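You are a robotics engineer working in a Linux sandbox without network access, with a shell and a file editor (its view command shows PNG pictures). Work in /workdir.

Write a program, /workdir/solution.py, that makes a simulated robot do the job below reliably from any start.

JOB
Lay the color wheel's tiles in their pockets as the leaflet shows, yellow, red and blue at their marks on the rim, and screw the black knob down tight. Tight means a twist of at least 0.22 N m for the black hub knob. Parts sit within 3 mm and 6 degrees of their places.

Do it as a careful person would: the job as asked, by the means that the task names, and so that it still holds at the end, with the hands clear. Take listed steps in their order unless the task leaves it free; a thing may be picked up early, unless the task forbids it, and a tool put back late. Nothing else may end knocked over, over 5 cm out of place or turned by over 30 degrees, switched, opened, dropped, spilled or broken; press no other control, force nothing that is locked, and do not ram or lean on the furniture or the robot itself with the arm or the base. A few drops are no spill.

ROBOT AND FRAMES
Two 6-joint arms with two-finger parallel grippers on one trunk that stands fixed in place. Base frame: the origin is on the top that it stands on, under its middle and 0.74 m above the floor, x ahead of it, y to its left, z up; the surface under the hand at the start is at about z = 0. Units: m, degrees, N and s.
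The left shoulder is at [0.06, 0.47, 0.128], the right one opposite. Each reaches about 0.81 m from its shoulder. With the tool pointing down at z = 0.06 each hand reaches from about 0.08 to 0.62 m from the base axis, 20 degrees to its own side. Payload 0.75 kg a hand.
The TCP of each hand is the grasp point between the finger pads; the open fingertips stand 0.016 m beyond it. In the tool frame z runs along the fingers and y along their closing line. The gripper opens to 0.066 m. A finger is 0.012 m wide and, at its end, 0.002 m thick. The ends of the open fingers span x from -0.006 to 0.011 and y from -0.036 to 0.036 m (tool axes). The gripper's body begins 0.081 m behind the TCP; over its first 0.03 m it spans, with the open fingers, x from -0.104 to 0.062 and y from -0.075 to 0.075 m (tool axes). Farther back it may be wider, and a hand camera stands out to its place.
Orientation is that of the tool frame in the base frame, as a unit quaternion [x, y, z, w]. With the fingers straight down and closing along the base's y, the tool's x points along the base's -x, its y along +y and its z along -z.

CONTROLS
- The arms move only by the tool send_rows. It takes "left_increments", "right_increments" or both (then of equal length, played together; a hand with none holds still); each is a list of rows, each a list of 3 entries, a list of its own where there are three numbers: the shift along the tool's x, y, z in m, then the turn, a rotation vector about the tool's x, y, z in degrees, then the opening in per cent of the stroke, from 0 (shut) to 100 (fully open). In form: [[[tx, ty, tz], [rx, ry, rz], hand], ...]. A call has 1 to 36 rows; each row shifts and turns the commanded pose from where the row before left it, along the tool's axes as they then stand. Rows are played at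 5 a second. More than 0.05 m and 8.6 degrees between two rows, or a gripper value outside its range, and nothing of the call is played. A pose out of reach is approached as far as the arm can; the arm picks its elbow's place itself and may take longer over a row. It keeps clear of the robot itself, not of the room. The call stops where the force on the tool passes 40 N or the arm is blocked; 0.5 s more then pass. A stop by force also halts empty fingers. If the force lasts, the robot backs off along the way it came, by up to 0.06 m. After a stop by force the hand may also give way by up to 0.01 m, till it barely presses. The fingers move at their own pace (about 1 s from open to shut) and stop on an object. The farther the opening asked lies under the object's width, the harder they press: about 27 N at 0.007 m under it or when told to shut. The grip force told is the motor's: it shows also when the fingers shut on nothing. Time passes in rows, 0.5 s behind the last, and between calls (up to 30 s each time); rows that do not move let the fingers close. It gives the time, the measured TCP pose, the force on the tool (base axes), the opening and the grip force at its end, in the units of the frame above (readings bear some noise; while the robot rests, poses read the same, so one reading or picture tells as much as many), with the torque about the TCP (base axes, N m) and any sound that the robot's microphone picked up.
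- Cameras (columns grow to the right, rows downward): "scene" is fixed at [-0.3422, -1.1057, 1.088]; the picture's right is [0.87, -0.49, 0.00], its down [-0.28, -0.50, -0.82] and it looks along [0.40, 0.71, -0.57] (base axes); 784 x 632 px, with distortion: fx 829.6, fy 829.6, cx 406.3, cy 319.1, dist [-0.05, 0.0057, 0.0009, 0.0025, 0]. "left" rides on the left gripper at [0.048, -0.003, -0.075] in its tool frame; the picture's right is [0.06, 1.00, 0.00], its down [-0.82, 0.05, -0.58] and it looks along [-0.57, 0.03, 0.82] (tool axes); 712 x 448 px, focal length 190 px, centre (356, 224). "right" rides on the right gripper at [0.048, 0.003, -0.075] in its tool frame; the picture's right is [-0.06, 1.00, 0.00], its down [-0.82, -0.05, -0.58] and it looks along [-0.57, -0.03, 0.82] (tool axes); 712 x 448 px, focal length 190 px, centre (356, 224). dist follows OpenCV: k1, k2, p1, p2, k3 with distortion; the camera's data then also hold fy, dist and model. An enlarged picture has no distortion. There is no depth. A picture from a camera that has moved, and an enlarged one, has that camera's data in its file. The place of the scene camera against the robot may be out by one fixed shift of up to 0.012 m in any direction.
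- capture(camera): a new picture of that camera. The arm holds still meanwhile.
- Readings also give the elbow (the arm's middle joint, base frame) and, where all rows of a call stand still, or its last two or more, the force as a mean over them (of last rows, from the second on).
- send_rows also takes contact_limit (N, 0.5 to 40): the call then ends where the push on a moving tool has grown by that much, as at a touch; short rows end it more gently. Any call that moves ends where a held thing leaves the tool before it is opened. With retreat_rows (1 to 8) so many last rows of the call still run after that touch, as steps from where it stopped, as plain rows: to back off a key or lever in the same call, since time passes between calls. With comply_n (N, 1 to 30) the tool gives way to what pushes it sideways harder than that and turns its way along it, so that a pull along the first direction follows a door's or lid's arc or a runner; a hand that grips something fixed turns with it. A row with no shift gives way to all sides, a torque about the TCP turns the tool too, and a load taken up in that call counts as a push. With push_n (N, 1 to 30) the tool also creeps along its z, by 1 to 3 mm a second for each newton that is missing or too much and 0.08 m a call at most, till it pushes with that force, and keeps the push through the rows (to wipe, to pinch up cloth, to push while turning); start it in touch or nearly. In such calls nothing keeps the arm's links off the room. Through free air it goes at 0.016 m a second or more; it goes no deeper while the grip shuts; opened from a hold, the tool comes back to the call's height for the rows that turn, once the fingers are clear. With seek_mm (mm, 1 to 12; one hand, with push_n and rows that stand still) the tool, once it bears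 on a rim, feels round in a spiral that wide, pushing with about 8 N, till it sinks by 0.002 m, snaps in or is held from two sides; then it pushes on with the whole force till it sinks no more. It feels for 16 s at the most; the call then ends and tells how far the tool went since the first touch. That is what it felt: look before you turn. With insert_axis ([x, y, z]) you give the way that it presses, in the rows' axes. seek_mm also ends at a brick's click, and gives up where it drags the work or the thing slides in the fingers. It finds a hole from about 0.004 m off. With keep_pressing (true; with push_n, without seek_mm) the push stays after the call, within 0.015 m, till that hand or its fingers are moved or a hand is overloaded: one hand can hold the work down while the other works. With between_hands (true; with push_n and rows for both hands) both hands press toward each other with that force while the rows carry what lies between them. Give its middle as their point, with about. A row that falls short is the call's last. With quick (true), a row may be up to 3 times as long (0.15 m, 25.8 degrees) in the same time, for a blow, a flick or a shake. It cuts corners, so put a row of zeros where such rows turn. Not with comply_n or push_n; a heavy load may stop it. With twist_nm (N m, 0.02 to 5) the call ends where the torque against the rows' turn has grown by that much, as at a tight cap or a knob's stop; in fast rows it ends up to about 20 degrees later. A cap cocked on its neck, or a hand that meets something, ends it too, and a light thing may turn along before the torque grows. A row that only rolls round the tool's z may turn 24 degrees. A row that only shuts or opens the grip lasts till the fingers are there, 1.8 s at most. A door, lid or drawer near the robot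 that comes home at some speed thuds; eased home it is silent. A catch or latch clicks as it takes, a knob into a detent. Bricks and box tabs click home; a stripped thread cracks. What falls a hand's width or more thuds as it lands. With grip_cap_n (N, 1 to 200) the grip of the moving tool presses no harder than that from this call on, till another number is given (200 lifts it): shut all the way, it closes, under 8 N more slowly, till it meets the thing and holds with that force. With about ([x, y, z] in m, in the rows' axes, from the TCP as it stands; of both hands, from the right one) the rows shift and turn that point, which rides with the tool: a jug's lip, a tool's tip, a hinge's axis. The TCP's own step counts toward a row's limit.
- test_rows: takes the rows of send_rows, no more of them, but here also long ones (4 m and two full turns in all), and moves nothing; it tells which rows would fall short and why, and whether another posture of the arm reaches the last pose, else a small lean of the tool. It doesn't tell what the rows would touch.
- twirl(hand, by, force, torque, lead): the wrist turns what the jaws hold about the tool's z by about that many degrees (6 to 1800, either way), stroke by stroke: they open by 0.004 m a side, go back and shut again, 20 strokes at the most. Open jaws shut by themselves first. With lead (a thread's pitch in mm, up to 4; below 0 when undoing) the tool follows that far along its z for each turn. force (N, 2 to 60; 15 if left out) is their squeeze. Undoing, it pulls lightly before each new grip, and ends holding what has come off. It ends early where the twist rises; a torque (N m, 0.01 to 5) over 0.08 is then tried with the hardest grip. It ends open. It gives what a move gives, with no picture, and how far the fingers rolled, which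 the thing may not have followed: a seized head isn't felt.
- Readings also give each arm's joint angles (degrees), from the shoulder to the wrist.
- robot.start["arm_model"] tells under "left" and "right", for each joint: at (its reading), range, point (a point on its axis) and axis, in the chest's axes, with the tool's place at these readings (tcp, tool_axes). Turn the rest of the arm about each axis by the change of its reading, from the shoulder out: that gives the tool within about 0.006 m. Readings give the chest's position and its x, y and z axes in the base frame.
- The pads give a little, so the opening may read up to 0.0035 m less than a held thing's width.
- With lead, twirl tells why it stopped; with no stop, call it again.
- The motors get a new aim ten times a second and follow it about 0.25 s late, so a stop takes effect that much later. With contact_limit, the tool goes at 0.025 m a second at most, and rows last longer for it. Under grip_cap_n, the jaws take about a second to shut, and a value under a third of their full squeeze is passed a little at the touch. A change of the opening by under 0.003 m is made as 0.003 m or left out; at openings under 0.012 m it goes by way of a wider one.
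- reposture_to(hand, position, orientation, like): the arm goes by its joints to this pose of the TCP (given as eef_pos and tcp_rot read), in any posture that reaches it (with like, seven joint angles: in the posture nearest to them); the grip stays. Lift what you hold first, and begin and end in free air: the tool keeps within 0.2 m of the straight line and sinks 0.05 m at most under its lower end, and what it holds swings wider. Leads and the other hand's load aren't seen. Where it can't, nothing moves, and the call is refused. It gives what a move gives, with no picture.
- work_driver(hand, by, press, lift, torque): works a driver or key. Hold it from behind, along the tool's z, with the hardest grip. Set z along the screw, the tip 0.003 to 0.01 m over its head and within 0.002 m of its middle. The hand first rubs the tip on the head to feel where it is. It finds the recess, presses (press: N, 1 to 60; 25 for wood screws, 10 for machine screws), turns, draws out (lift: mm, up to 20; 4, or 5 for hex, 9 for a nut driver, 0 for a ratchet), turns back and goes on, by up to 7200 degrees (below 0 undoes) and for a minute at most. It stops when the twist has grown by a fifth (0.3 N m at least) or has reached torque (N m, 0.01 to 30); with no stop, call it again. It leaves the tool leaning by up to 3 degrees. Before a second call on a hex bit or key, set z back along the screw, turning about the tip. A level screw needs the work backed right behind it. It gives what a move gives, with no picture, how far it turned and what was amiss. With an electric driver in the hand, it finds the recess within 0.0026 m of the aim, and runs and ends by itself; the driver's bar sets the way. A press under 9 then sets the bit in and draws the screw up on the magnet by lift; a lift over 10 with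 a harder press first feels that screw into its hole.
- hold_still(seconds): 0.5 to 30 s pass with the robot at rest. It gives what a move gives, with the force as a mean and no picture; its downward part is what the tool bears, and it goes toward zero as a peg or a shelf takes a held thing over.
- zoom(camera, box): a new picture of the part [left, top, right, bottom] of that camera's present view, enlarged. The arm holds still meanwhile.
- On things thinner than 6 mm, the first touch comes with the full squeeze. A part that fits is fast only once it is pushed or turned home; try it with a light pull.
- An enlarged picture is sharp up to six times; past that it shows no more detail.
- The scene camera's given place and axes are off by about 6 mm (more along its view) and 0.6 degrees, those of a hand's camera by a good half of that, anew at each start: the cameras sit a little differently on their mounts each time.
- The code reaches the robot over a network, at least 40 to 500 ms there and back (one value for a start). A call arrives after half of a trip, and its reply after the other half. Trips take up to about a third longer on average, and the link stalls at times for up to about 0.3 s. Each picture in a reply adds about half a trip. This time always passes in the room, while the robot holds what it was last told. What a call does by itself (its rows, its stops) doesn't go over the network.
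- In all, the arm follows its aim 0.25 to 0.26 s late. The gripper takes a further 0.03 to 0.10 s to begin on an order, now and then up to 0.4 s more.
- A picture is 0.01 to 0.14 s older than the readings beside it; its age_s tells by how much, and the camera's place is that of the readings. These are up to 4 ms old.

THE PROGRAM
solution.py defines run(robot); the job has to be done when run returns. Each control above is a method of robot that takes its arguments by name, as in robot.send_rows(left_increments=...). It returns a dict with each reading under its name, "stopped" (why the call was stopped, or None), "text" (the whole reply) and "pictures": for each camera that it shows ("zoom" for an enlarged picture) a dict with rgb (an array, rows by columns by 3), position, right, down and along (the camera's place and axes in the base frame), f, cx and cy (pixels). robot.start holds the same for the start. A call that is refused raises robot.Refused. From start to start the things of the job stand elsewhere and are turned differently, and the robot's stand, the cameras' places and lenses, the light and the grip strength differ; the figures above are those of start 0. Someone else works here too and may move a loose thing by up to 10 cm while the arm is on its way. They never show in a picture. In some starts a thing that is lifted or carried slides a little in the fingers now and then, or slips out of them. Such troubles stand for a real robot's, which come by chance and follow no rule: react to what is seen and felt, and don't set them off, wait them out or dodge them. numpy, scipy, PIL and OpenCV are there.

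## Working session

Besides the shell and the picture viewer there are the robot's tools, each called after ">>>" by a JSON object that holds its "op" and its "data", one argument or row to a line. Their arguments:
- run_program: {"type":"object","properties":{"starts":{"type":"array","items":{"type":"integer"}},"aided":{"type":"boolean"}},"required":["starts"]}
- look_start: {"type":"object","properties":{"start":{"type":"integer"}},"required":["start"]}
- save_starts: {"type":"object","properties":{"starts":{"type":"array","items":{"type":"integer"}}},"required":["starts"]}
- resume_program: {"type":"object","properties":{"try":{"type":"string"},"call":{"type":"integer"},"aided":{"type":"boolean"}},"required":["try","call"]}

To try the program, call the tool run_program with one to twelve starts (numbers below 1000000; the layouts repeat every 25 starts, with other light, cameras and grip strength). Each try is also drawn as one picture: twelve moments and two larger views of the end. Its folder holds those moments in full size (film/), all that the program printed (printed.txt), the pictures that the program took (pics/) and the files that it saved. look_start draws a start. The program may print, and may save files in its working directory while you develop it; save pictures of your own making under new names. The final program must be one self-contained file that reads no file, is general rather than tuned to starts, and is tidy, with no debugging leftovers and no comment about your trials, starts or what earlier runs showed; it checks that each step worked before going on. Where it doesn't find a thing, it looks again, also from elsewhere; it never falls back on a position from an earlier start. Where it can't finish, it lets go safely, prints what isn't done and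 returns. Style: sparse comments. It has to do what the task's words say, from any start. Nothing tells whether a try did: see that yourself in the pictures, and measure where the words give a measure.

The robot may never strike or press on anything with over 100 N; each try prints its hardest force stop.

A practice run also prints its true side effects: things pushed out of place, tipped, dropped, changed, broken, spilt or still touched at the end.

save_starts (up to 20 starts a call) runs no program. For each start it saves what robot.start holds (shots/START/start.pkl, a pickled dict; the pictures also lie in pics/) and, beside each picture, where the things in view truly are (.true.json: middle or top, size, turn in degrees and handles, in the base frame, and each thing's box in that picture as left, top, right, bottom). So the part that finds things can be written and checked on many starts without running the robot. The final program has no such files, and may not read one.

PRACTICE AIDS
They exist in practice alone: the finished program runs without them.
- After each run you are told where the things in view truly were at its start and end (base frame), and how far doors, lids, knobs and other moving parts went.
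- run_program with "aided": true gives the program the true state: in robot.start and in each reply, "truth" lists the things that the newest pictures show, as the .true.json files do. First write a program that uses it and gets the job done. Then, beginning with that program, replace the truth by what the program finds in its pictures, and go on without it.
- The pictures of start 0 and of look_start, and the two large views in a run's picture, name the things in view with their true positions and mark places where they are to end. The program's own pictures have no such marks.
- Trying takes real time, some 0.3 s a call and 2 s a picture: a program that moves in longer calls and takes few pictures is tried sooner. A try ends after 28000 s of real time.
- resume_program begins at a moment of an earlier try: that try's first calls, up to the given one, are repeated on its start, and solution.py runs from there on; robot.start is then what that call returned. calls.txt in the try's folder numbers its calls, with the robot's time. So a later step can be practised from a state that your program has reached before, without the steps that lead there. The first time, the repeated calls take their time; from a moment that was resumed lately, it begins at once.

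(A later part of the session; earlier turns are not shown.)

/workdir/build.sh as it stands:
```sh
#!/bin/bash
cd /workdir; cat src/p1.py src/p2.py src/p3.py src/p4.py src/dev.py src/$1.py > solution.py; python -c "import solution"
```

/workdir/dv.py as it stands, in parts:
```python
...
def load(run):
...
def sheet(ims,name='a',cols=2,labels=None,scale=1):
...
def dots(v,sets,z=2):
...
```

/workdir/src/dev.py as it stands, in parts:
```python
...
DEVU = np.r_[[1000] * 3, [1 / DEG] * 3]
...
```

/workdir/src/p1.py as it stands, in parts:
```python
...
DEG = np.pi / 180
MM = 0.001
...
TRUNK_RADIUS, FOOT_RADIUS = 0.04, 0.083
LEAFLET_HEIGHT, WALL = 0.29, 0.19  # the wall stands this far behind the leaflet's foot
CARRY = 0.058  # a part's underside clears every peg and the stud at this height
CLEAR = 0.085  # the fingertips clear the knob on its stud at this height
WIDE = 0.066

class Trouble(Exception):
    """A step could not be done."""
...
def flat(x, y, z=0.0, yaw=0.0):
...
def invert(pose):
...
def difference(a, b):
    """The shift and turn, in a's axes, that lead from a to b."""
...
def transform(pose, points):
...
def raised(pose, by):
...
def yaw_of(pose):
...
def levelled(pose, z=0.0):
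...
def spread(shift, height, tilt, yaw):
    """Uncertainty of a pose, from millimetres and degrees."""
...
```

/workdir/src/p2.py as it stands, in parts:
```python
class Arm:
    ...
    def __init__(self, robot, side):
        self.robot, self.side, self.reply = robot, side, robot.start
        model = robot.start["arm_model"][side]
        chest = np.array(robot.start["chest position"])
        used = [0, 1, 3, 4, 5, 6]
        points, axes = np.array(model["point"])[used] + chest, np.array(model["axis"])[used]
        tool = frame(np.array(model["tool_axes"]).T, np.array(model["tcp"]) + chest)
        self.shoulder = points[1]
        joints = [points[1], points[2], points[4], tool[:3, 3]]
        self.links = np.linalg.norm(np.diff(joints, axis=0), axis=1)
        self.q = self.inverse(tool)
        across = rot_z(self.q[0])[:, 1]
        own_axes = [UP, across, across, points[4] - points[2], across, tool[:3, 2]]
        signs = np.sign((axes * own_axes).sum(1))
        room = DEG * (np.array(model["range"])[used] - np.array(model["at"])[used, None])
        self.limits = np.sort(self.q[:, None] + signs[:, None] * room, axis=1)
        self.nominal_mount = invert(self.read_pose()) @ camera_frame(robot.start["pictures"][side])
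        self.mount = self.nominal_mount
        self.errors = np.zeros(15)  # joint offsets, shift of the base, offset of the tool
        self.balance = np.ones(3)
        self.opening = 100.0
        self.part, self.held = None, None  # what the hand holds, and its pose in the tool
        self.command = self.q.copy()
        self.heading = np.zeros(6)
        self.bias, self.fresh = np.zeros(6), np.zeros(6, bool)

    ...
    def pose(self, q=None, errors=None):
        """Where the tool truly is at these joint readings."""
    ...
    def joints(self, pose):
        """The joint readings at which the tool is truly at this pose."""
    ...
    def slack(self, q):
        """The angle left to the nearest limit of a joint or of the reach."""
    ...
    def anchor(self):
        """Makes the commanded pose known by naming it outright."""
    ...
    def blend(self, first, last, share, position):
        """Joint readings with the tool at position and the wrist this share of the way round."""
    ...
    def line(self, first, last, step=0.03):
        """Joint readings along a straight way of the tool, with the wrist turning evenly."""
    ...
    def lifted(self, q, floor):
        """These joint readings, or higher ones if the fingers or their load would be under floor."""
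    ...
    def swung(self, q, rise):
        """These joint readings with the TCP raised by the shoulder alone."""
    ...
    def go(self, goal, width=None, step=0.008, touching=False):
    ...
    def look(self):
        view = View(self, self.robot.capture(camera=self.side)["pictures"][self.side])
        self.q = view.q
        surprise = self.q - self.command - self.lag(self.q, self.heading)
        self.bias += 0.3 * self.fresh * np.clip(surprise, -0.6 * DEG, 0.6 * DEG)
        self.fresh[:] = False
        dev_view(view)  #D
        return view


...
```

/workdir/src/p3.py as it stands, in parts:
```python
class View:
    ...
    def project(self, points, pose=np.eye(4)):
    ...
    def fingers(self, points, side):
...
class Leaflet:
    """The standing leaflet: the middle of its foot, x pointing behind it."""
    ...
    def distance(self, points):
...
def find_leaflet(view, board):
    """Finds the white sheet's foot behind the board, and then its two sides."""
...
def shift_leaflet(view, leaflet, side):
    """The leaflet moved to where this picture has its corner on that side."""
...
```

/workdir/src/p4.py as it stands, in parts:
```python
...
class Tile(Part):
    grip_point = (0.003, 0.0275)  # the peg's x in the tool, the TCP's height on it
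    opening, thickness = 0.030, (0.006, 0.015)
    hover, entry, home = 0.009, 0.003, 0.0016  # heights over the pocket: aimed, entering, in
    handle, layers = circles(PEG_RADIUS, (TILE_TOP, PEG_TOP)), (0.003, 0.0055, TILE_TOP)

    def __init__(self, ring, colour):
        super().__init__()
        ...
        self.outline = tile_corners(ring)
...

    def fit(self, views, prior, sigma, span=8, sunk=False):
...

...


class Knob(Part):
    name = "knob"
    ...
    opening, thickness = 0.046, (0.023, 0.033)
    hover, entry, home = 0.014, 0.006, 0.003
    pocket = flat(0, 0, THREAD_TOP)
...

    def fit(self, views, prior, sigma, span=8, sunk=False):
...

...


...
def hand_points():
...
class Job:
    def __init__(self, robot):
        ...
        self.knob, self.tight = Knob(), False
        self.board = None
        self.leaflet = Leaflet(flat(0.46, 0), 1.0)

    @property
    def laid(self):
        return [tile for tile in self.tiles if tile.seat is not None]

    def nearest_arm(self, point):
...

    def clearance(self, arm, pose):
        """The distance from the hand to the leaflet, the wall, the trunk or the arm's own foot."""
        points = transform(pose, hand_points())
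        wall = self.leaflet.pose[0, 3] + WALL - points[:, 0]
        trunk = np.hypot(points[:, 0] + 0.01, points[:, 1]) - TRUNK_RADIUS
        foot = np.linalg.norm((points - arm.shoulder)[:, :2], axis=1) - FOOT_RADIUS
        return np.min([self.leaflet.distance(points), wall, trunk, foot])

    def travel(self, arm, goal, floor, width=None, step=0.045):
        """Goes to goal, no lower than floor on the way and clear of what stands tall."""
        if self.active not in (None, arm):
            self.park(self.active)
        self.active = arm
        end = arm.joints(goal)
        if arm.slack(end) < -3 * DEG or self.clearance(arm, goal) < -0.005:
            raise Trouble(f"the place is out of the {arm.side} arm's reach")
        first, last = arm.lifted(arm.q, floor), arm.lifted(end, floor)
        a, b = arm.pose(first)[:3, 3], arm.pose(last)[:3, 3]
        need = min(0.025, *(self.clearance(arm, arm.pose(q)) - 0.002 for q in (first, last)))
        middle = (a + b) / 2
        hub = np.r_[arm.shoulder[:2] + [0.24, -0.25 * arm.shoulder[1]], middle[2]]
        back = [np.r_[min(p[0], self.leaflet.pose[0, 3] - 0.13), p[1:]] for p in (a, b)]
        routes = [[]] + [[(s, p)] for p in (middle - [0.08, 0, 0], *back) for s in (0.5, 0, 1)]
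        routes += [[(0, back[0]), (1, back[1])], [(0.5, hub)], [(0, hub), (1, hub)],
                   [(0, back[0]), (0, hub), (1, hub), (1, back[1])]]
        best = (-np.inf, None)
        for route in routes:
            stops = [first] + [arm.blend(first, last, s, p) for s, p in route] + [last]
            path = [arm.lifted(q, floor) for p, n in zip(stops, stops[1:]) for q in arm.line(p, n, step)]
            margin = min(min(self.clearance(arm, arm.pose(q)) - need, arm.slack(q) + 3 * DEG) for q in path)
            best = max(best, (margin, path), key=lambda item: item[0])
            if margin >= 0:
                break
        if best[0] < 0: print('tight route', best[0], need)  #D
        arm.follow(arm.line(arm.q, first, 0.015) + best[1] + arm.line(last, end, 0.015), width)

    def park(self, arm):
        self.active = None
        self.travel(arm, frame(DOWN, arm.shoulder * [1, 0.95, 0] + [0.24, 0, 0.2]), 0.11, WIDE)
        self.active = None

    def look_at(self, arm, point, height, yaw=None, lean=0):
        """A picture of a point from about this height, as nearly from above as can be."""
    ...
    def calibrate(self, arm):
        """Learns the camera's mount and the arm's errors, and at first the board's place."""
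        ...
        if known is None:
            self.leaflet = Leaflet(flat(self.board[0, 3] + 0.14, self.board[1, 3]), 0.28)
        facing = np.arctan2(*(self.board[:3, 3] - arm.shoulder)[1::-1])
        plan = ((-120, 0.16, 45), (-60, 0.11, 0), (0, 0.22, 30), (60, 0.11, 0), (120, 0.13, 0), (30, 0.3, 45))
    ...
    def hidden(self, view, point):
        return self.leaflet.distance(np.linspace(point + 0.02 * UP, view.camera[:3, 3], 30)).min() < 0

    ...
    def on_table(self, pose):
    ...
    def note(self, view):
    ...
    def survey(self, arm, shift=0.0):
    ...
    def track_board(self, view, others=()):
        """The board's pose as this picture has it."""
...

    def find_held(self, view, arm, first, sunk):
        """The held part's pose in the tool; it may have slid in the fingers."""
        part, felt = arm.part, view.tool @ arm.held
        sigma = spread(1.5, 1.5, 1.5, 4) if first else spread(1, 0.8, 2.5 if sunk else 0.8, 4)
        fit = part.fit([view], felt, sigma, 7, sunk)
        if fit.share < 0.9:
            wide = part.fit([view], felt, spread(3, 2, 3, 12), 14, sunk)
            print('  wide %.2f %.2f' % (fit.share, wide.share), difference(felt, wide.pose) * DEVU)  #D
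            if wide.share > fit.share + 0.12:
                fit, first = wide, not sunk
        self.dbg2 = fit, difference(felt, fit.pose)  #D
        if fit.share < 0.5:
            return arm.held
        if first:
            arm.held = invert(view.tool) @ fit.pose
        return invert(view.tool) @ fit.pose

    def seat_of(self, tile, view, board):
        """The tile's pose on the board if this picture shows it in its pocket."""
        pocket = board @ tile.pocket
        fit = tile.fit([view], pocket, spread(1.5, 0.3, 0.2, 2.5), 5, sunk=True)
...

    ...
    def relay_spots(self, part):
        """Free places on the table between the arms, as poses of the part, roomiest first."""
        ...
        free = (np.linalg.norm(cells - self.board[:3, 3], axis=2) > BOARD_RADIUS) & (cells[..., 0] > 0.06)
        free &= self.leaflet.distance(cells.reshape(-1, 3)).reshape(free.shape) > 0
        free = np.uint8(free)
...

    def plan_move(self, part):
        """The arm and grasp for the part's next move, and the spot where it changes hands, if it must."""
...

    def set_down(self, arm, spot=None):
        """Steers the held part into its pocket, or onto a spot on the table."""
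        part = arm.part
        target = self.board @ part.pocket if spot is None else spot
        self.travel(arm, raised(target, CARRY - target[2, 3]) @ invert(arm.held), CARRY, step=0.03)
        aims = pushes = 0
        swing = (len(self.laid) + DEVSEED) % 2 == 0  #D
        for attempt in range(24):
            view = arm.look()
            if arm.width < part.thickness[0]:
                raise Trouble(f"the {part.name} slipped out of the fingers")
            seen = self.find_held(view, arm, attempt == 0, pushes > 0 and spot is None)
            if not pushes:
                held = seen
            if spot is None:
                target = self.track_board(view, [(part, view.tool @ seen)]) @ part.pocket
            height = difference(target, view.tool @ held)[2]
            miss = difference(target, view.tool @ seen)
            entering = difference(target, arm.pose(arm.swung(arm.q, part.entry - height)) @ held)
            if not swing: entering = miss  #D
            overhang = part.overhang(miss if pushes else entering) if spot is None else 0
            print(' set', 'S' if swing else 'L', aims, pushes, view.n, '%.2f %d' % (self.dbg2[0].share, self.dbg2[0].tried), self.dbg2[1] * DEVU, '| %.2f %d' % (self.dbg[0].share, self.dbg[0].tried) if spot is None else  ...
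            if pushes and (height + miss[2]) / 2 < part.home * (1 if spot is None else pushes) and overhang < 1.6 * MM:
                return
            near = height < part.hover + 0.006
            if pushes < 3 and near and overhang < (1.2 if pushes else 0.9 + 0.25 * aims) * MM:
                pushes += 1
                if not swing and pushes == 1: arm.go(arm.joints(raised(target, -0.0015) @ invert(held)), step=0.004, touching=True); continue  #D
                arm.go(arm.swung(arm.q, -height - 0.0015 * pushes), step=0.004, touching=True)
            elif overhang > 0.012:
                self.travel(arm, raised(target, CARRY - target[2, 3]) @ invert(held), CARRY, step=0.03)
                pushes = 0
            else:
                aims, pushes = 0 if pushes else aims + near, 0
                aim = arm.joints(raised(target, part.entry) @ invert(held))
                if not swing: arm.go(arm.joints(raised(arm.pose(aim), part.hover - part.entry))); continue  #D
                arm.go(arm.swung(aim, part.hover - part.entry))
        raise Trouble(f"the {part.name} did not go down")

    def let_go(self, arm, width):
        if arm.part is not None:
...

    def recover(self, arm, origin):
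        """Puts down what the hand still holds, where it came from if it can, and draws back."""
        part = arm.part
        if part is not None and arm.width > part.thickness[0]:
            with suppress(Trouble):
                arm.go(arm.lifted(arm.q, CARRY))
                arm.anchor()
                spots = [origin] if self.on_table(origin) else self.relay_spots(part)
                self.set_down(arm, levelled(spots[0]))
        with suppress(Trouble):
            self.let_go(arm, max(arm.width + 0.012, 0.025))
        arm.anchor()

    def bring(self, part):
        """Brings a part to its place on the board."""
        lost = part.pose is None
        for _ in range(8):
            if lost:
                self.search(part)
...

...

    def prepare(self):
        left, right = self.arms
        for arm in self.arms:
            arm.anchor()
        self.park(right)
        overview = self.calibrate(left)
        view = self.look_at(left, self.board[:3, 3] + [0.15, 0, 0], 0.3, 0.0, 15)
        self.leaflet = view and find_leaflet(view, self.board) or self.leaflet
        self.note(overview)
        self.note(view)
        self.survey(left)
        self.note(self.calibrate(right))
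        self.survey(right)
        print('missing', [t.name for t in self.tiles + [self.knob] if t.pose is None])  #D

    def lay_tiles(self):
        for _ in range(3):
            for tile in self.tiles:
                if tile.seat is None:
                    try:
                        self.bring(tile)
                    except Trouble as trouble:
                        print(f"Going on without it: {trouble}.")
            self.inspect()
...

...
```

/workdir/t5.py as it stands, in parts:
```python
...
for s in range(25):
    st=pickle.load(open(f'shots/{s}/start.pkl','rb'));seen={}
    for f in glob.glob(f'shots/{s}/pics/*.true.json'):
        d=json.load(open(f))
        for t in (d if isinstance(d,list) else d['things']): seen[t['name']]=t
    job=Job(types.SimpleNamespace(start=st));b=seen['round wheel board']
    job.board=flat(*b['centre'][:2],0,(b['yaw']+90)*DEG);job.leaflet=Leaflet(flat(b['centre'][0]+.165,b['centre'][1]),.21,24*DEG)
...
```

View /workdir/tmp/a.png

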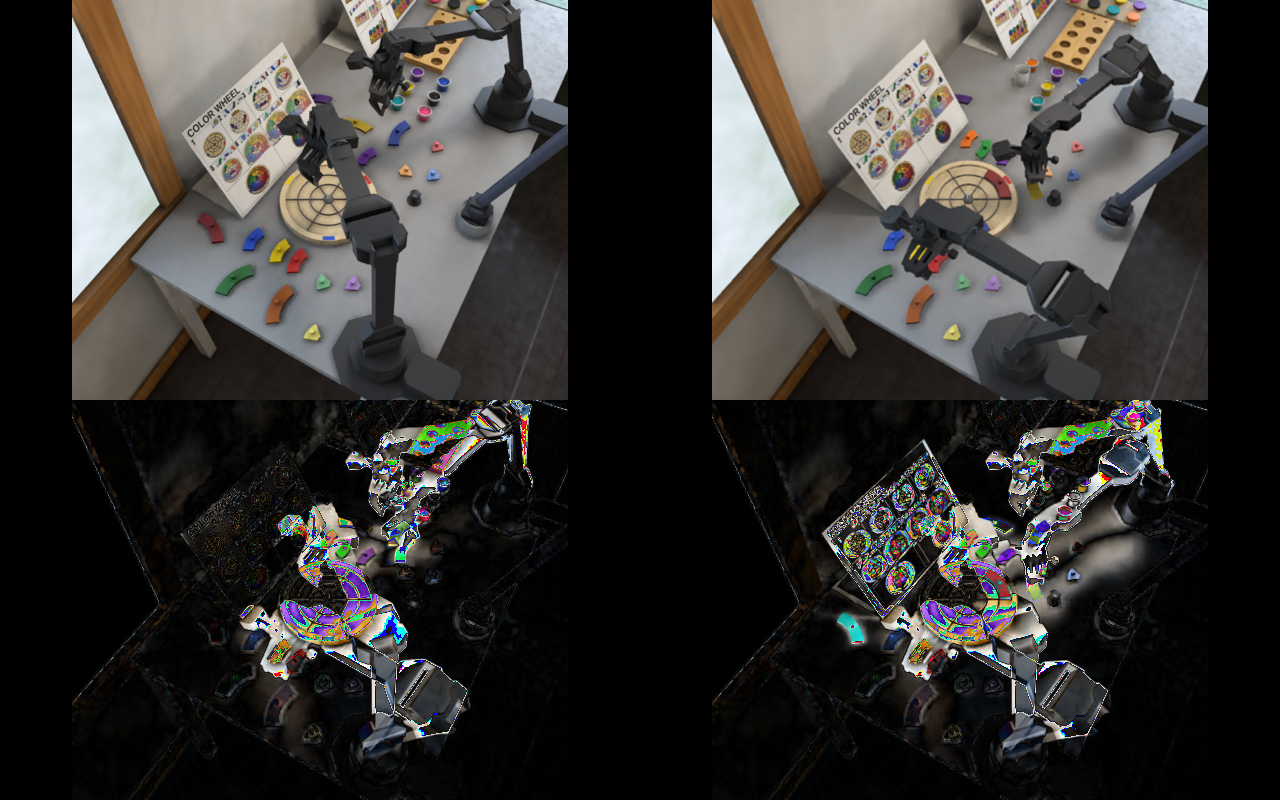

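```bash
cd /workdir && cat > tmp/z.py <<'E'
import sys; sys.path.insert(0,'/workdir')
from dv import *
d,job,view=load('017_start124');L=job.arms[0]
job.board=flat(.3852,.150,0,.41*DEG)
job.leaflet=find_leaflet(view(7),job.board)
v=view(37);t=job.tiles[1]
best=max((t.fit([v],flat(.6204,.3809,0,a*DEG),spread(3,1,.2,6)) for a in range(0,360,10)),key=lambda f:f.agreed);t.pose=best.pose;print(yaw_of(t.pose)/DEG,best.share)
def follow(path,width=None,**k):
    for q in path:
        p=L.pose(q);print(p[:3,3]/MM,q/DEG,'hand %.0f'%(job.leaflet.distance(transform(p,hand_points())).min()/MM), 'tile %.0f'%(job.leaflet.distance(transform(p@L.held,t.outline)).min()/MM) if L.part else '')
L.follow=follow;job.active=L
L.q=view(36).q;job.travel(L,view(37).tool,CLEAR-.01)
print()
v=view(38);L.q=v.q;L.part=t;L.held=invert(v.tool)@t.pose
job.travel(L,view(39).tool,CARRY,step=.03)
for n in (37,38,39,40): shift_leaflet(view(n),job.leaflet,1)
lf=job.leaflet
s=np.linspace(0,1,40)[:,None];P=[]
for side in(-1,1):
    P+=[np.array([0,side*lf.half,0])+s*np.array([np.sin(lf.lean),0,np.cos(lf.lean)])*.3,np.array([0,side*lf.half,0])+s*[.19,0,0]]
P+=[np.array([0,-lf.half,0])+s*[0,2*lf.half,0]]
P=transform(lf.pose,np.vstack(P))
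ns=(37,38,39,46)
sheet([dots(view(n),[(view(n).project(P),(255,0,0))],1) for n in ns],cols=2,labels=ns)
E
python tmp/z.py
```

```text
foot 0.22
leaflet [556.9 139.5] -3.5 0.180 0.246 29 [20.5 25.0]
-114.4045141327614 1.0
[333.3 242.0 102.1] [ -39.9   16.1   97.4   -1.8   68.9 -162.0] hand 210 
[368.9 260.6 100.9] [ -33.5   18.7   94.1   -3.1   68.8 -156.1] hand 179 
[404.6 279.1  99.6] [ -27.7   22.0   89.8   -4.6   69.2 -150.3] hand 148 
[440.2 297.7  98.4] [ -22.5   25.8   84.6   -6.0   70.0 -144.4] hand 117 
[475.9 316.3  97.1] [ -17.9   30.1   78.4   -7.5   71.2 -138.5] hand 87 
[511.5 334.8  95.9] [ -13.8   34.9   71.2   -8.9   73.0 -132.6] hand 63 
[547.2 353.4  94.6] [ -10.2   40.3   62.8  -10.3   75.3 -126.8] hand 50 
[582.8 371.9  93.4] [  -7.0   46.4   52.7  -11.6   78.4 -120.9] hand 40 
[618.4 390.4  92.1] [  -4.3   53.9   39.8  -12.8   82.7 -115.0] hand 42 
[618.4 390.4  83.2] [  -4.3   54.1   41.2  -12.8   81.2 -115.0] hand 40 
[618.4 390.4  74.3] [  -4.3   54.3   42.4  -12.9   79.7 -115.0] hand 39 

[618.8 385.4  41.2] [  -4.7   55.8   46.1  -13.2   74.3 -113.8] hand 27 tile 42
[618.8 385.4  55.9] [  -4.7   55.1   44.6  -13.1   76.5 -113.8] hand 30 tile 42
[618.8 385.4  70.7] [  -4.7   54.5   42.9  -13.0   78.8 -113.8] hand 33 tile 42
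[618.8 385.4  85.5] [  -4.8   54.0   40.8  -12.9   81.3 -113.8] hand 36 tile 42
[596.4 369.2  85.5] [  -6.7   48.8   50.3  -12.8   76.9 -116.0] hand 30 tile 25
[574.0 353.0  85.7] [  -8.9   44.3   58.1  -12.7   73.4 -118.3] hand 33 tile 8
[551.6 336.8  85.9] [ -11.2   40.4   64.7  -12.6   70.4 -120.5] hand 33 tile -8
[529.2 320.5  86.1] [ -13.7   36.9   70.5  -12.5   67.8 -122.7] hand 42 tile 11
[506.8 304.3  86.1] [ -16.4   33.7   75.7  -12.3   65.5 -125.0] hand 61 tile 30
[484.4 288.1  86.2] [ -19.3   30.8   80.3  -12.1   63.4 -127.2] hand 80 tile 49
[462.0 271.9  86.1] [ -22.4   28.2   84.3  -11.8   61.6 -129.4] hand 99 tile 68
[439.6 255.7  86.0] [ -25.7   25.8   87.9  -11.5   59.9 -131.7] hand 118 tile 88
[417.2 239.4  85.9] [ -29.2   23.7   91.0  -11.1   58.4 -133.9] hand 137 tile 107
[394.7 223.2  85.7] [ -32.9   21.9   93.6  -10.6   57.1 -136.2] hand 157 tile 127
[384.1 196.2  85.7] [ -37.0   23.0   92.0  -10.0   57.0 -139.9] hand 165 tile 135
[373.4 169.1  85.7] [ -41.0   24.5   89.9   -9.4   57.2 -143.6] hand 173 tile 144
[362.7 142.1  85.6] [ -44.7   26.3   87.3   -8.8   57.5 -147.4] hand 181 tile 152
[352.1 115.1  85.7] [ -48.2   28.3   84.2   -8.3   58.0 -151.1] hand 189 tile 160
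[341.4  88.1  85.7] [ -51.5   30.7   80.6   -7.8   58.8 -154.8] hand 197 tile 168
[330.7  61.0  85.7] [ -54.6   33.3   76.5   -7.3   59.9 -158.5] hand 205 tile 176
[330.7  61.0  84.5] [ -54.6   33.4   76.6   -7.3   59.7 -158.5] hand 204 tile 175
shift x -6 0.13 y 2 0.14
shift x 6 0.02 y -12 0.02
shift x -24 0.00 y -24 0.00
shift x -24 0.00 y -24 0.00
```

View /workdir/tmp/a.png

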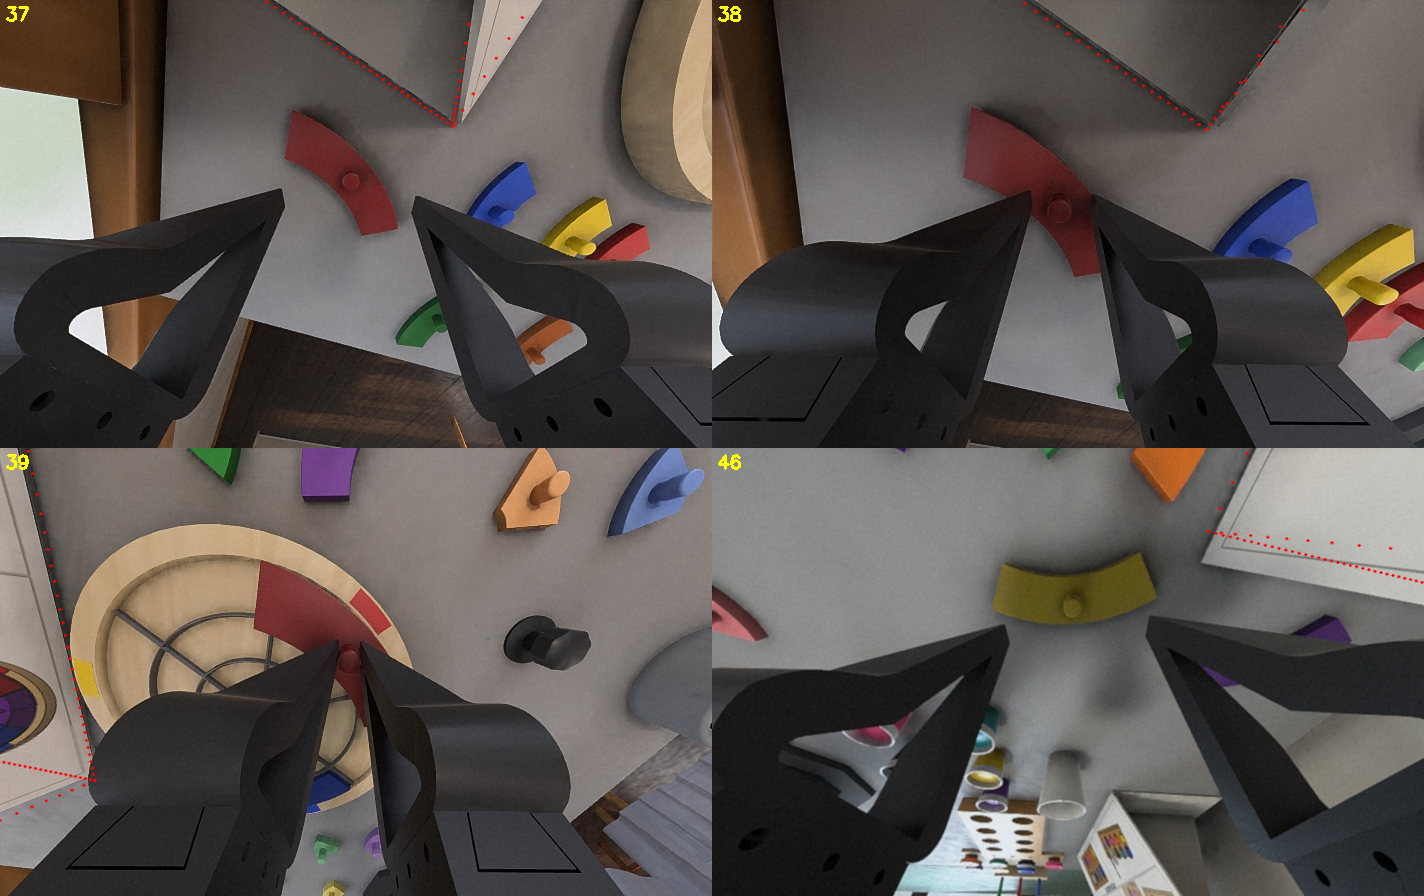

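```bash
cd /workdir && python - <<'E'
s=open('src/p4.py').read()
def rep(a,b,n=1):
    global s
    assert s.count(a)==n,(a,s.count(a))
    s=s.replace(a,b)
def between(a,b,new):
    global s
    i=s.index(a);j=s.index(b,i)
    s=s[:i]+new+s[j:]
rep('''        self.board = None
        self.leaflet = Leaflet(flat(0.46, 0), 1.0)
''','''        self.board = None
        self.expect_leaflet(Leaflet(flat(0.46, 0), 1.0))

    def expect_leaflet(self, leaflet):
        for arm in self.arms:
            arm.leaflet = leaflet
''')
between('    def clearance(self','    def park(self','''    def clearance(self, arm, pose):
        """The distance from the hand and its load to the leaflet, the wall, the trunk or the arm's foot."""
        points = hand_points()
        if arm.part is not None:
            points = np.vstack([points, transform(arm.held, arm.part.outline)])
        points = transform(pose, points)
        wall = arm.leaflet.pose[0, 3] + WALL - points[:, 0]
        trunk = np.hypot(points[:, 0] + 0.01, points[:, 1]) - TRUNK_RADIUS
        foot = np.linalg.norm((points - arm.shoulder)[:, :2], axis=1) - FOOT_RADIUS
        return np.min([arm.leaflet.distance(points), wall, trunk, foot])

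    def routes(self, arm, a, b):
        """Ways from a to b as lists of (share of the wrist's turn, point), simplest first."""
        leaflet = arm.leaflet.pose

        def exits(point):
            aside = point + [0, 0.025 * np.sign(point[1] - leaflet[1, 3]), 0]
            back = [min(0, leaflet[0, 3] - 0.13 - point[0]), 0, 0]
            return [[]] + ([[point + back], [aside, aside + back]] if back[0] else [])

        hub = np.r_[arm.shoulder[:2] + [0.24, -0.25 * arm.shoulder[1]], (a[2] + b[2]) / 2]
        routes = []
        for out in exits(a):
            for home in exits(b):
                first, last = ([a] + out)[-1], ([b] + home)[-1]
                for middle in ([], [(0.5, (first + last) / 2 - [0.08, 0, 0])], [(1, first)], [(0, last)],
                               [(0.5, hub)], [(0, hub), (1, hub)]):
                    routes.append([(0, p) for p in out] + middle + [(1, p) for p in home[::-1]])
        return sorted(routes, key=len)

    def travel(self, arm, goal, floor, width=None, step=0.045):
        """Goes to goal, no lower than floor on the way and clear of what stands tall."""
        if self.active not in (None, arm):
            self.park(self.active)
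        self.active = arm
        end = arm.joints(goal)
        if arm.slack(end) < -3 * DEG or self.clearance(arm, goal) < -0.005:
            raise Trouble(f"the place is out of the {arm.side} arm's reach")
        if min(arm.pose()[1, 3], goal[1, 3]) < POTS:
            floor = max(floor, CLEAR)
        first, last = arm.lifted(arm.q, floor), arm.lifted(end, floor)
        ends = [(arm.pose(q), self.clearance(arm, arm.pose(q))) for q in (first, last)]

        def margin(q):
            pose = arm.pose(q)
            need = min(0.04, *(room - 0.002 + 0.25 * np.linalg.norm((pose - near)[:3, 3]) for near, room in ends))
            return min(self.clearance(arm, pose) - need, arm.slack(q) + 3 * DEG)

        best = (-np.inf, None)
        for route in self.routes(arm, *(pose[:3, 3] for pose, _ in ends)):
            stops = [first] + [arm.blend(first, last, s, p) for s, p in route] + [last]
            path = [arm.lifted(q, floor) for p, n in zip(stops, stops[1:]) for q in [p] + arm.line(p, n, step)]
            best = max(best, (min(map(margin, path)), path), key=lambda item: item[0])
            if best[0] >= 0:
                break
        if best[0] < 0: print('tight route %.1f' % (best[0] / MM), [round(e[1] / MM) for e in ends])  #D
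        arm.follow(arm.line(arm.q, first, 0.015) + best[1] + arm.line(last, end, 0.015), width)

''')
rep('''            self.leaflet = Leaflet(flat(self.board[0, 3] + 0.14, self.board[1, 3]), 0.28)
''','''            self.expect_leaflet(Leaflet(flat(self.board[0, 3] + 0.14, self.board[1, 3]), 0.31))
''')
rep("return self.leaflet.distance(np.linspace","return view.arm.leaflet.distance(np.linspace")
rep("free &= self.leaflet.distance(","free &= self.arms[0].leaflet.distance(")
between('    def find_held(self','    def seat_of(self','''    def find_held(self, view, arm, first, sunk):
        """The held part's pose in the tool, or None; it may have slid or turned in the fingers."""
        part, felt = arm.part, view.tool @ arm.held
        sigma = spread(1.5, 1.5, 1.5, 4) if first else spread(1, 0.8, 2.5 if sunk else 0.8, 4)
        fit = part.fit([view], felt, sigma, 7, sunk)
        for turn in (0, 25, -25, 50, -50, 75, -75):
            if fit.share > (0.6 if turn else 0.85):
                break
            wide = part.fit([view], felt @ flat(0, 0, 0, turn * DEG), spread(3, 2, 3, 12), 14, sunk)
            print('  wide %.2f %.2f' % (fit.share, wide.share), difference(felt, wide.pose) * DEVU)  #D
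            if wide.share > max(fit.share + 0.15, 0.7) and wide.agreed > fit.agreed + 4:
                fit, first = wide, not sunk
        self.dbg2 = fit, difference(felt, fit.pose)  #D
        if fit.share < 0.5:
            return None
        if first:
            arm.held = invert(view.tool) @ fit.pose
        return invert(view.tool) @ fit.pose

''')
between('    def set_down(self','    def let_go(self','''    def set_down(self, arm, spot=None):
        """Steers the held part into its pocket, or onto a spot on the table."""
        part = arm.part
        target = self.board @ part.pocket if spot is None else spot
        self.travel(arm, raised(target, CARRY - target[2, 3]) @ invert(arm.held), CARRY, step=0.03)
        aims = pushes = all_pushes = doubts = 0
        for attempt in range(24):
            view = arm.look()
            if arm.width < part.thickness[0]:
                raise Trouble(f"the {part.name} slipped out of the fingers")
            seen = self.find_held(view, arm, attempt == 0, pushes > 0 and spot is None)
            if seen is None:
                seen, doubts = arm.held, doubts + (3 if spot is None else 0)
            if not pushes:
                held = seen
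            if spot is None:
                target = self.track_board(view, [(part, view.tool @ seen)]) @ part.pocket
            height = difference(target, view.tool @ held)[2]
            miss = difference(target, view.tool @ seen)
            entering = difference(target, arm.pose(arm.swung(arm.q, part.entry - height)) @ held)
            overhang = part.overhang(miss if pushes else entering) if spot is None else 0
            print(' set', 'S', aims, pushes, view.n, '%.2f %d' % (self.dbg2[0].share, self.dbg2[0].tried), self.dbg2[1] * DEVU, '| %.2f %d' % (self.dbg[0].share, self.dbg[0].tried) if spot is None else '', (self.dbg[1] * DEVU)[[0, 1, 2, 5]] if spot is None else '', '|', (miss if pushes else entering) * DEVU, '%.1f h %.1f' % (overhang / MM, height / MM))  #D
            # From the bevel of the ribs, a tile slides home by itself.
            deep = min(part.home + 0.0006 * (all_pushes - 1), part.bevel) if spot is None else 0.0016 * pushes
            if pushes and (height + miss[2]) / 2 < deep and overhang < 1.6 * MM:
                return
            near = height < part.hover + 0.006
            doubts += not near
            if doubts > 5:
                raise Trouble(f"the {part.name} cannot be steered")
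            if pushes < 3 and near and overhang < (1.2 if pushes else 0.9 + 0.25 * aims) * MM:
                pushes, all_pushes = pushes + 1, all_pushes + 1
                arm.go(arm.swung(arm.q, -height - 0.0015 * pushes), step=0.004, touching=True)
            elif overhang > 0.012:
                self.travel(arm, raised(target, CARRY - target[2, 3]) @ invert(held), CARRY, step=0.03)
                pushes = 0
            else:
                aims, pushes = 0 if pushes else aims + near, 0
                aim = arm.joints(raised(target, part.entry) @ invert(held))
                arm.go(arm.swung(aim, part.hover - part.entry))
        raise Trouble(f"the {part.name} did not go down")

''')
rep('''    hover, entry, home = 0.009, 0.003, 0.0016  # heights over the pocket: aimed, entering, in
''','''    hover, entry, bevel, home = 0.009, 0.003, 0.0038, 0.0016  # heights over the pocket's floor
''')
rep("hover, entry, home = 0.014, 0.006, 0.003","hover, entry, bevel, home = 0.014, 0.006, 0.003, 0.003")
between('    def recover(self','    def bring(self','''    def recover(self, arm, origin):
        """Puts down what the hand still holds, where it came from if it can, and draws back."""
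        part = arm.part
        if part is not None and arm.width > part.thickness[0]:
            with suppress(Trouble):
                arm.go(arm.lifted(arm.q, CARRY))
            arm.anchor()
            for spot in ([origin] if self.on_table(origin) else []) + self.relay_spots(part):
                pose = levelled(spot) @ invert(arm.held)
                if arm.slack(arm.joints(pose)) > 0 and self.clearance(arm, pose) > 0.005:
                    with suppress(Trouble):
                        self.set_down(arm, levelled(spot))
                    break
        with suppress(Trouble):
            self.let_go(arm, max(arm.width + 0.012, 0.025))
        arm.anchor()

''')
between('    def prepare(self','    def lay_tiles(self','''    def prepare(self):
        left, right = self.arms
        for arm in self.arms:
            arm.anchor()
        self.park(right)
        overview = self.calibrate(left)
        for y in (0, 0.08, -0.08):
            view = self.look_at(left, self.board[:3, 3] + [0.15, y, 0], 0.3, 0.0, 15)
            leaflet = view and find_leaflet(view, self.board)
            if leaflet:
                self.expect_leaflet(leaflet)
                break
        self.note(overview)
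        self.note(view)
        self.survey(left)
        self.note(self.calibrate(right))
        view = self.look_at(right, transform(right.leaflet.pose, [0, -right.leaflet.half - 0.08, 0]), 0.25, 0.0)
        if view:
            right.leaflet = shift_leaflet(view, right.leaflet, -1)
        self.survey(right)
        print('missing', [t.name for t in self.tiles + [self.knob] if t.pose is None])  #D

''')
open('src/p4.py','w').write(s)
s=open('src/p2.py').read()
rep('''        self.bias += 0.3 * self.fresh * np.clip(surprise, -0.6 * DEG, 0.6 * DEG)
''','''        self.bias += 0.3 * self.fresh * np.clip(surprise, -0.6 * DEG, 0.6 * DEG)
        self.bias = np.clip(self.bias, -0.7 * DEG, 0.7 * DEG)
''')
rep('''        self.command = self.q.copy()
        self.heading = np.zeros(6)
''','''        self.leaflet = None  # where this arm's camera has the leaflet
        self.command = self.q.copy()
        self.heading = np.zeros(6)
''')
open('src/p2.py','w').write(s)
s=open('src/p1.py').read()
rep('''CLEAR = 0.085  # the fingertips clear the knob on its stud at this height
''','''CLEAR = 0.085  # this height clears the knob on its stud, and the paint pots
POTS = -0.12  # right of this y a load may swing over the paint pots
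''')
open('src/p1.py','w').write(s)
E
grep -n "self.leaflet" src/p4.py
cat > t6.py <<'E'
from dv import *
import json,io,contextlib
res=collections.Counter()
for s in map(int,sys.argv[1:]) if len(sys.argv)>1 else range(25):
    st=pickle.load(open(f'shots/{s}/start.pkl','rb'));seen={}
    for f in glob.glob(f'shots/{s}/pics/*.true.json'):
        d=json.load(open(f))
        for t in (d if isinstance(d,list) else d['things']): seen[t['name']]=t
    job=Job(types.SimpleNamespace(start=st));b=seen['round wheel board']
    job.board=flat(*b['centre'][:2],0,(b['yaw']+90)*DEG)
    for t in job.tiles:
        if t.name in seen: t.pose=flat(*seen[t.name]['centre'][:2],0,(seen[t.name]['yaw']+90)*DEG)
    pts=np.vstack([transform(t.pose,t.outline) for t in job.tiles if t.pose is not None])
    opts=[Leaflet(flat(b['centre'][0]+.17,b['centre'][1]+dy),.212,29*DEG) for dy in np.arange(-.08,.081,.01)]
    job.expect_leaflet(max(opts,key=lambda l:l.distance(pts).min()))
    out=[];t0=time.time();log=[]
    for a in job.arms:
        def follow(path,width=None,a=a,**k):
            c=[job.clearance(a,a.pose(q))/MM for q in path];log.append((len(path),min(c),c[0],c[-1]));a.q=path[-1]
        a.follow=follow
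    for t in job.tiles:
        if t.pose is None: continue
        try:
          while True:
            with contextlib.redirect_stdout(io.StringIO()): arm,g,spot=job.plan_move(t)
            end=job.board@t.pocket if spot is None else spot
            buf=io.StringIO()
            with contextlib.redirect_stdout(buf):
                job.travel(arm,raised(t.pose@g,.05),CLEAR-.01);l1=log[-1]
                arm.q=arm.joints(t.pose@g);arm.part,arm.held=t,invert(g)
                job.travel(arm,raised(end,CARRY-end[2,3])@g,CARRY,step=.03);l2=log[-1]
                arm.part=None
            if buf.getvalue() or min(l1[1],l2[1])<15: out.append('%s %s %d/%.0f(%.0f %.0f) %d/%.0f(%.0f %.0f) %s'%(t.name[:-5],arm.side[0],*l1,*l2,buf.getvalue().replace('\n',' ')))
            t.pose=end
            if spot is None: break
        except Trouble as e: out.append('FAIL '+t.name+str(t.pose[:2,3]/MM)+str(e));arm.part=None
    print(s,'%.0fs'%(time.time()-t0),'rows %.0f'%np.mean([l[0] for l in log]),'\n   '.join(['']+out))
E
python t6.py
```

```text
0 1s rows 20 
   light yellow l 37/27(174 28) 24/28(28 101) tight route -10.2 [174, 28] tight route -6.0 [28, 101] 
1 2s rows 18 
   light red l 17/25(174 25) 54/25(25 157) tight route -6.5 [177, 25] tight route -1.9 [26, 156] 
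2 2s rows 19 
3 1s rows 19 
   light red l 24/25(177 25) 22/25(25 148) tight route -3.4 [177, 25] 
4 1s rows 20 
   light yellow l 29/16(189 20) 21/19(20 106) tight route -17.6 [189, 20] tight route -9.2 [20, 106] 
5 2s rows 18 
   light yellow l 15/21(171 21) 50/21(21 121) tight route -2.6 [171, 21] tight route -1.5 [21, 121] 
6 1s rows 18 
7 2s rows 18 
8 2s rows 18 
   light yellow l 17/33(171 33) 20/33(33 99) tight route -2.9 [171, 33] 
9 1s rows 22 
   light yellow l 31/9(159 22) 35/17(22 132) tight route -31.3 [159, 22] tight route -19.7 [22, 132] 
10 2s rows 19 
11 2s rows 18 
12 2s rows 19 
13 1s rows 19 
14 1s rows 21 
   light yellow l 16/5(171 20) 36/9(20 97) tight route -32.9 [171, 20] tight route -14.6 [20, 97] 
15 1s rows 19 
   light yellow l 37/20(172 21) 26/21(21 118) tight route -10.9 [172, 21] tight route -5.1 [21, 118] 
16 1s rows 20 
   light yellow l 31/16(172 25) 38/22(25 129) tight route -21.9 [172, 25] tight route -14.7 [25, 129] 
17 2s rows 18 
18 2s rows 19 
   light yellow l 31/3(147 23) 32/3(19 58) tight route -37.2 [147, 23] tight route -35.0 [19, 58] 
19 1s rows 18 
20 2s rows 19 
   light yellow l 25/18(172 24) 20/24(24 111) tight route -20.4 [172, 24] tight route -7.1 [24, 111] 
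21 2s rows 19 
22 1s rows 21 
   light yellow l 30/39(171 47) 20/46(47 100) tight route -1.3 [171, 47] 
23 1s rows 20 
24 1s rows 18 
```

```bash
cd /workdir && python - <<'E'
s=open('src/p4.py').read()
a='''            return [[]] + ([[point + back], [aside, aside + back]] if back[0] else [])
'''
b='''            radial = (point - arm.shoulder) * [1, 1, 0]
            if np.linalg.norm(radial) < 0.24:
                return [[], [point + radial * (0.28 / np.linalg.norm(radial) - 1)]]
            return [[], [point + back], [aside, aside + back]] if back[0] else [[]]
'''
assert a in s
open('src/p4.py','w').write(s.replace(a,b))
E
python t6.py | grep -v "^[0-9]* .s rows .. $"; ./build.sh x0
```

```text
   light red l 17/25(174 25) 54/25(25 157) tight route -6.5 [177, 25] tight route -1.9 [26, 156] 
   light red l 24/25(177 25) 22/25(25 148) tight route -3.4 [177, 25] 
```

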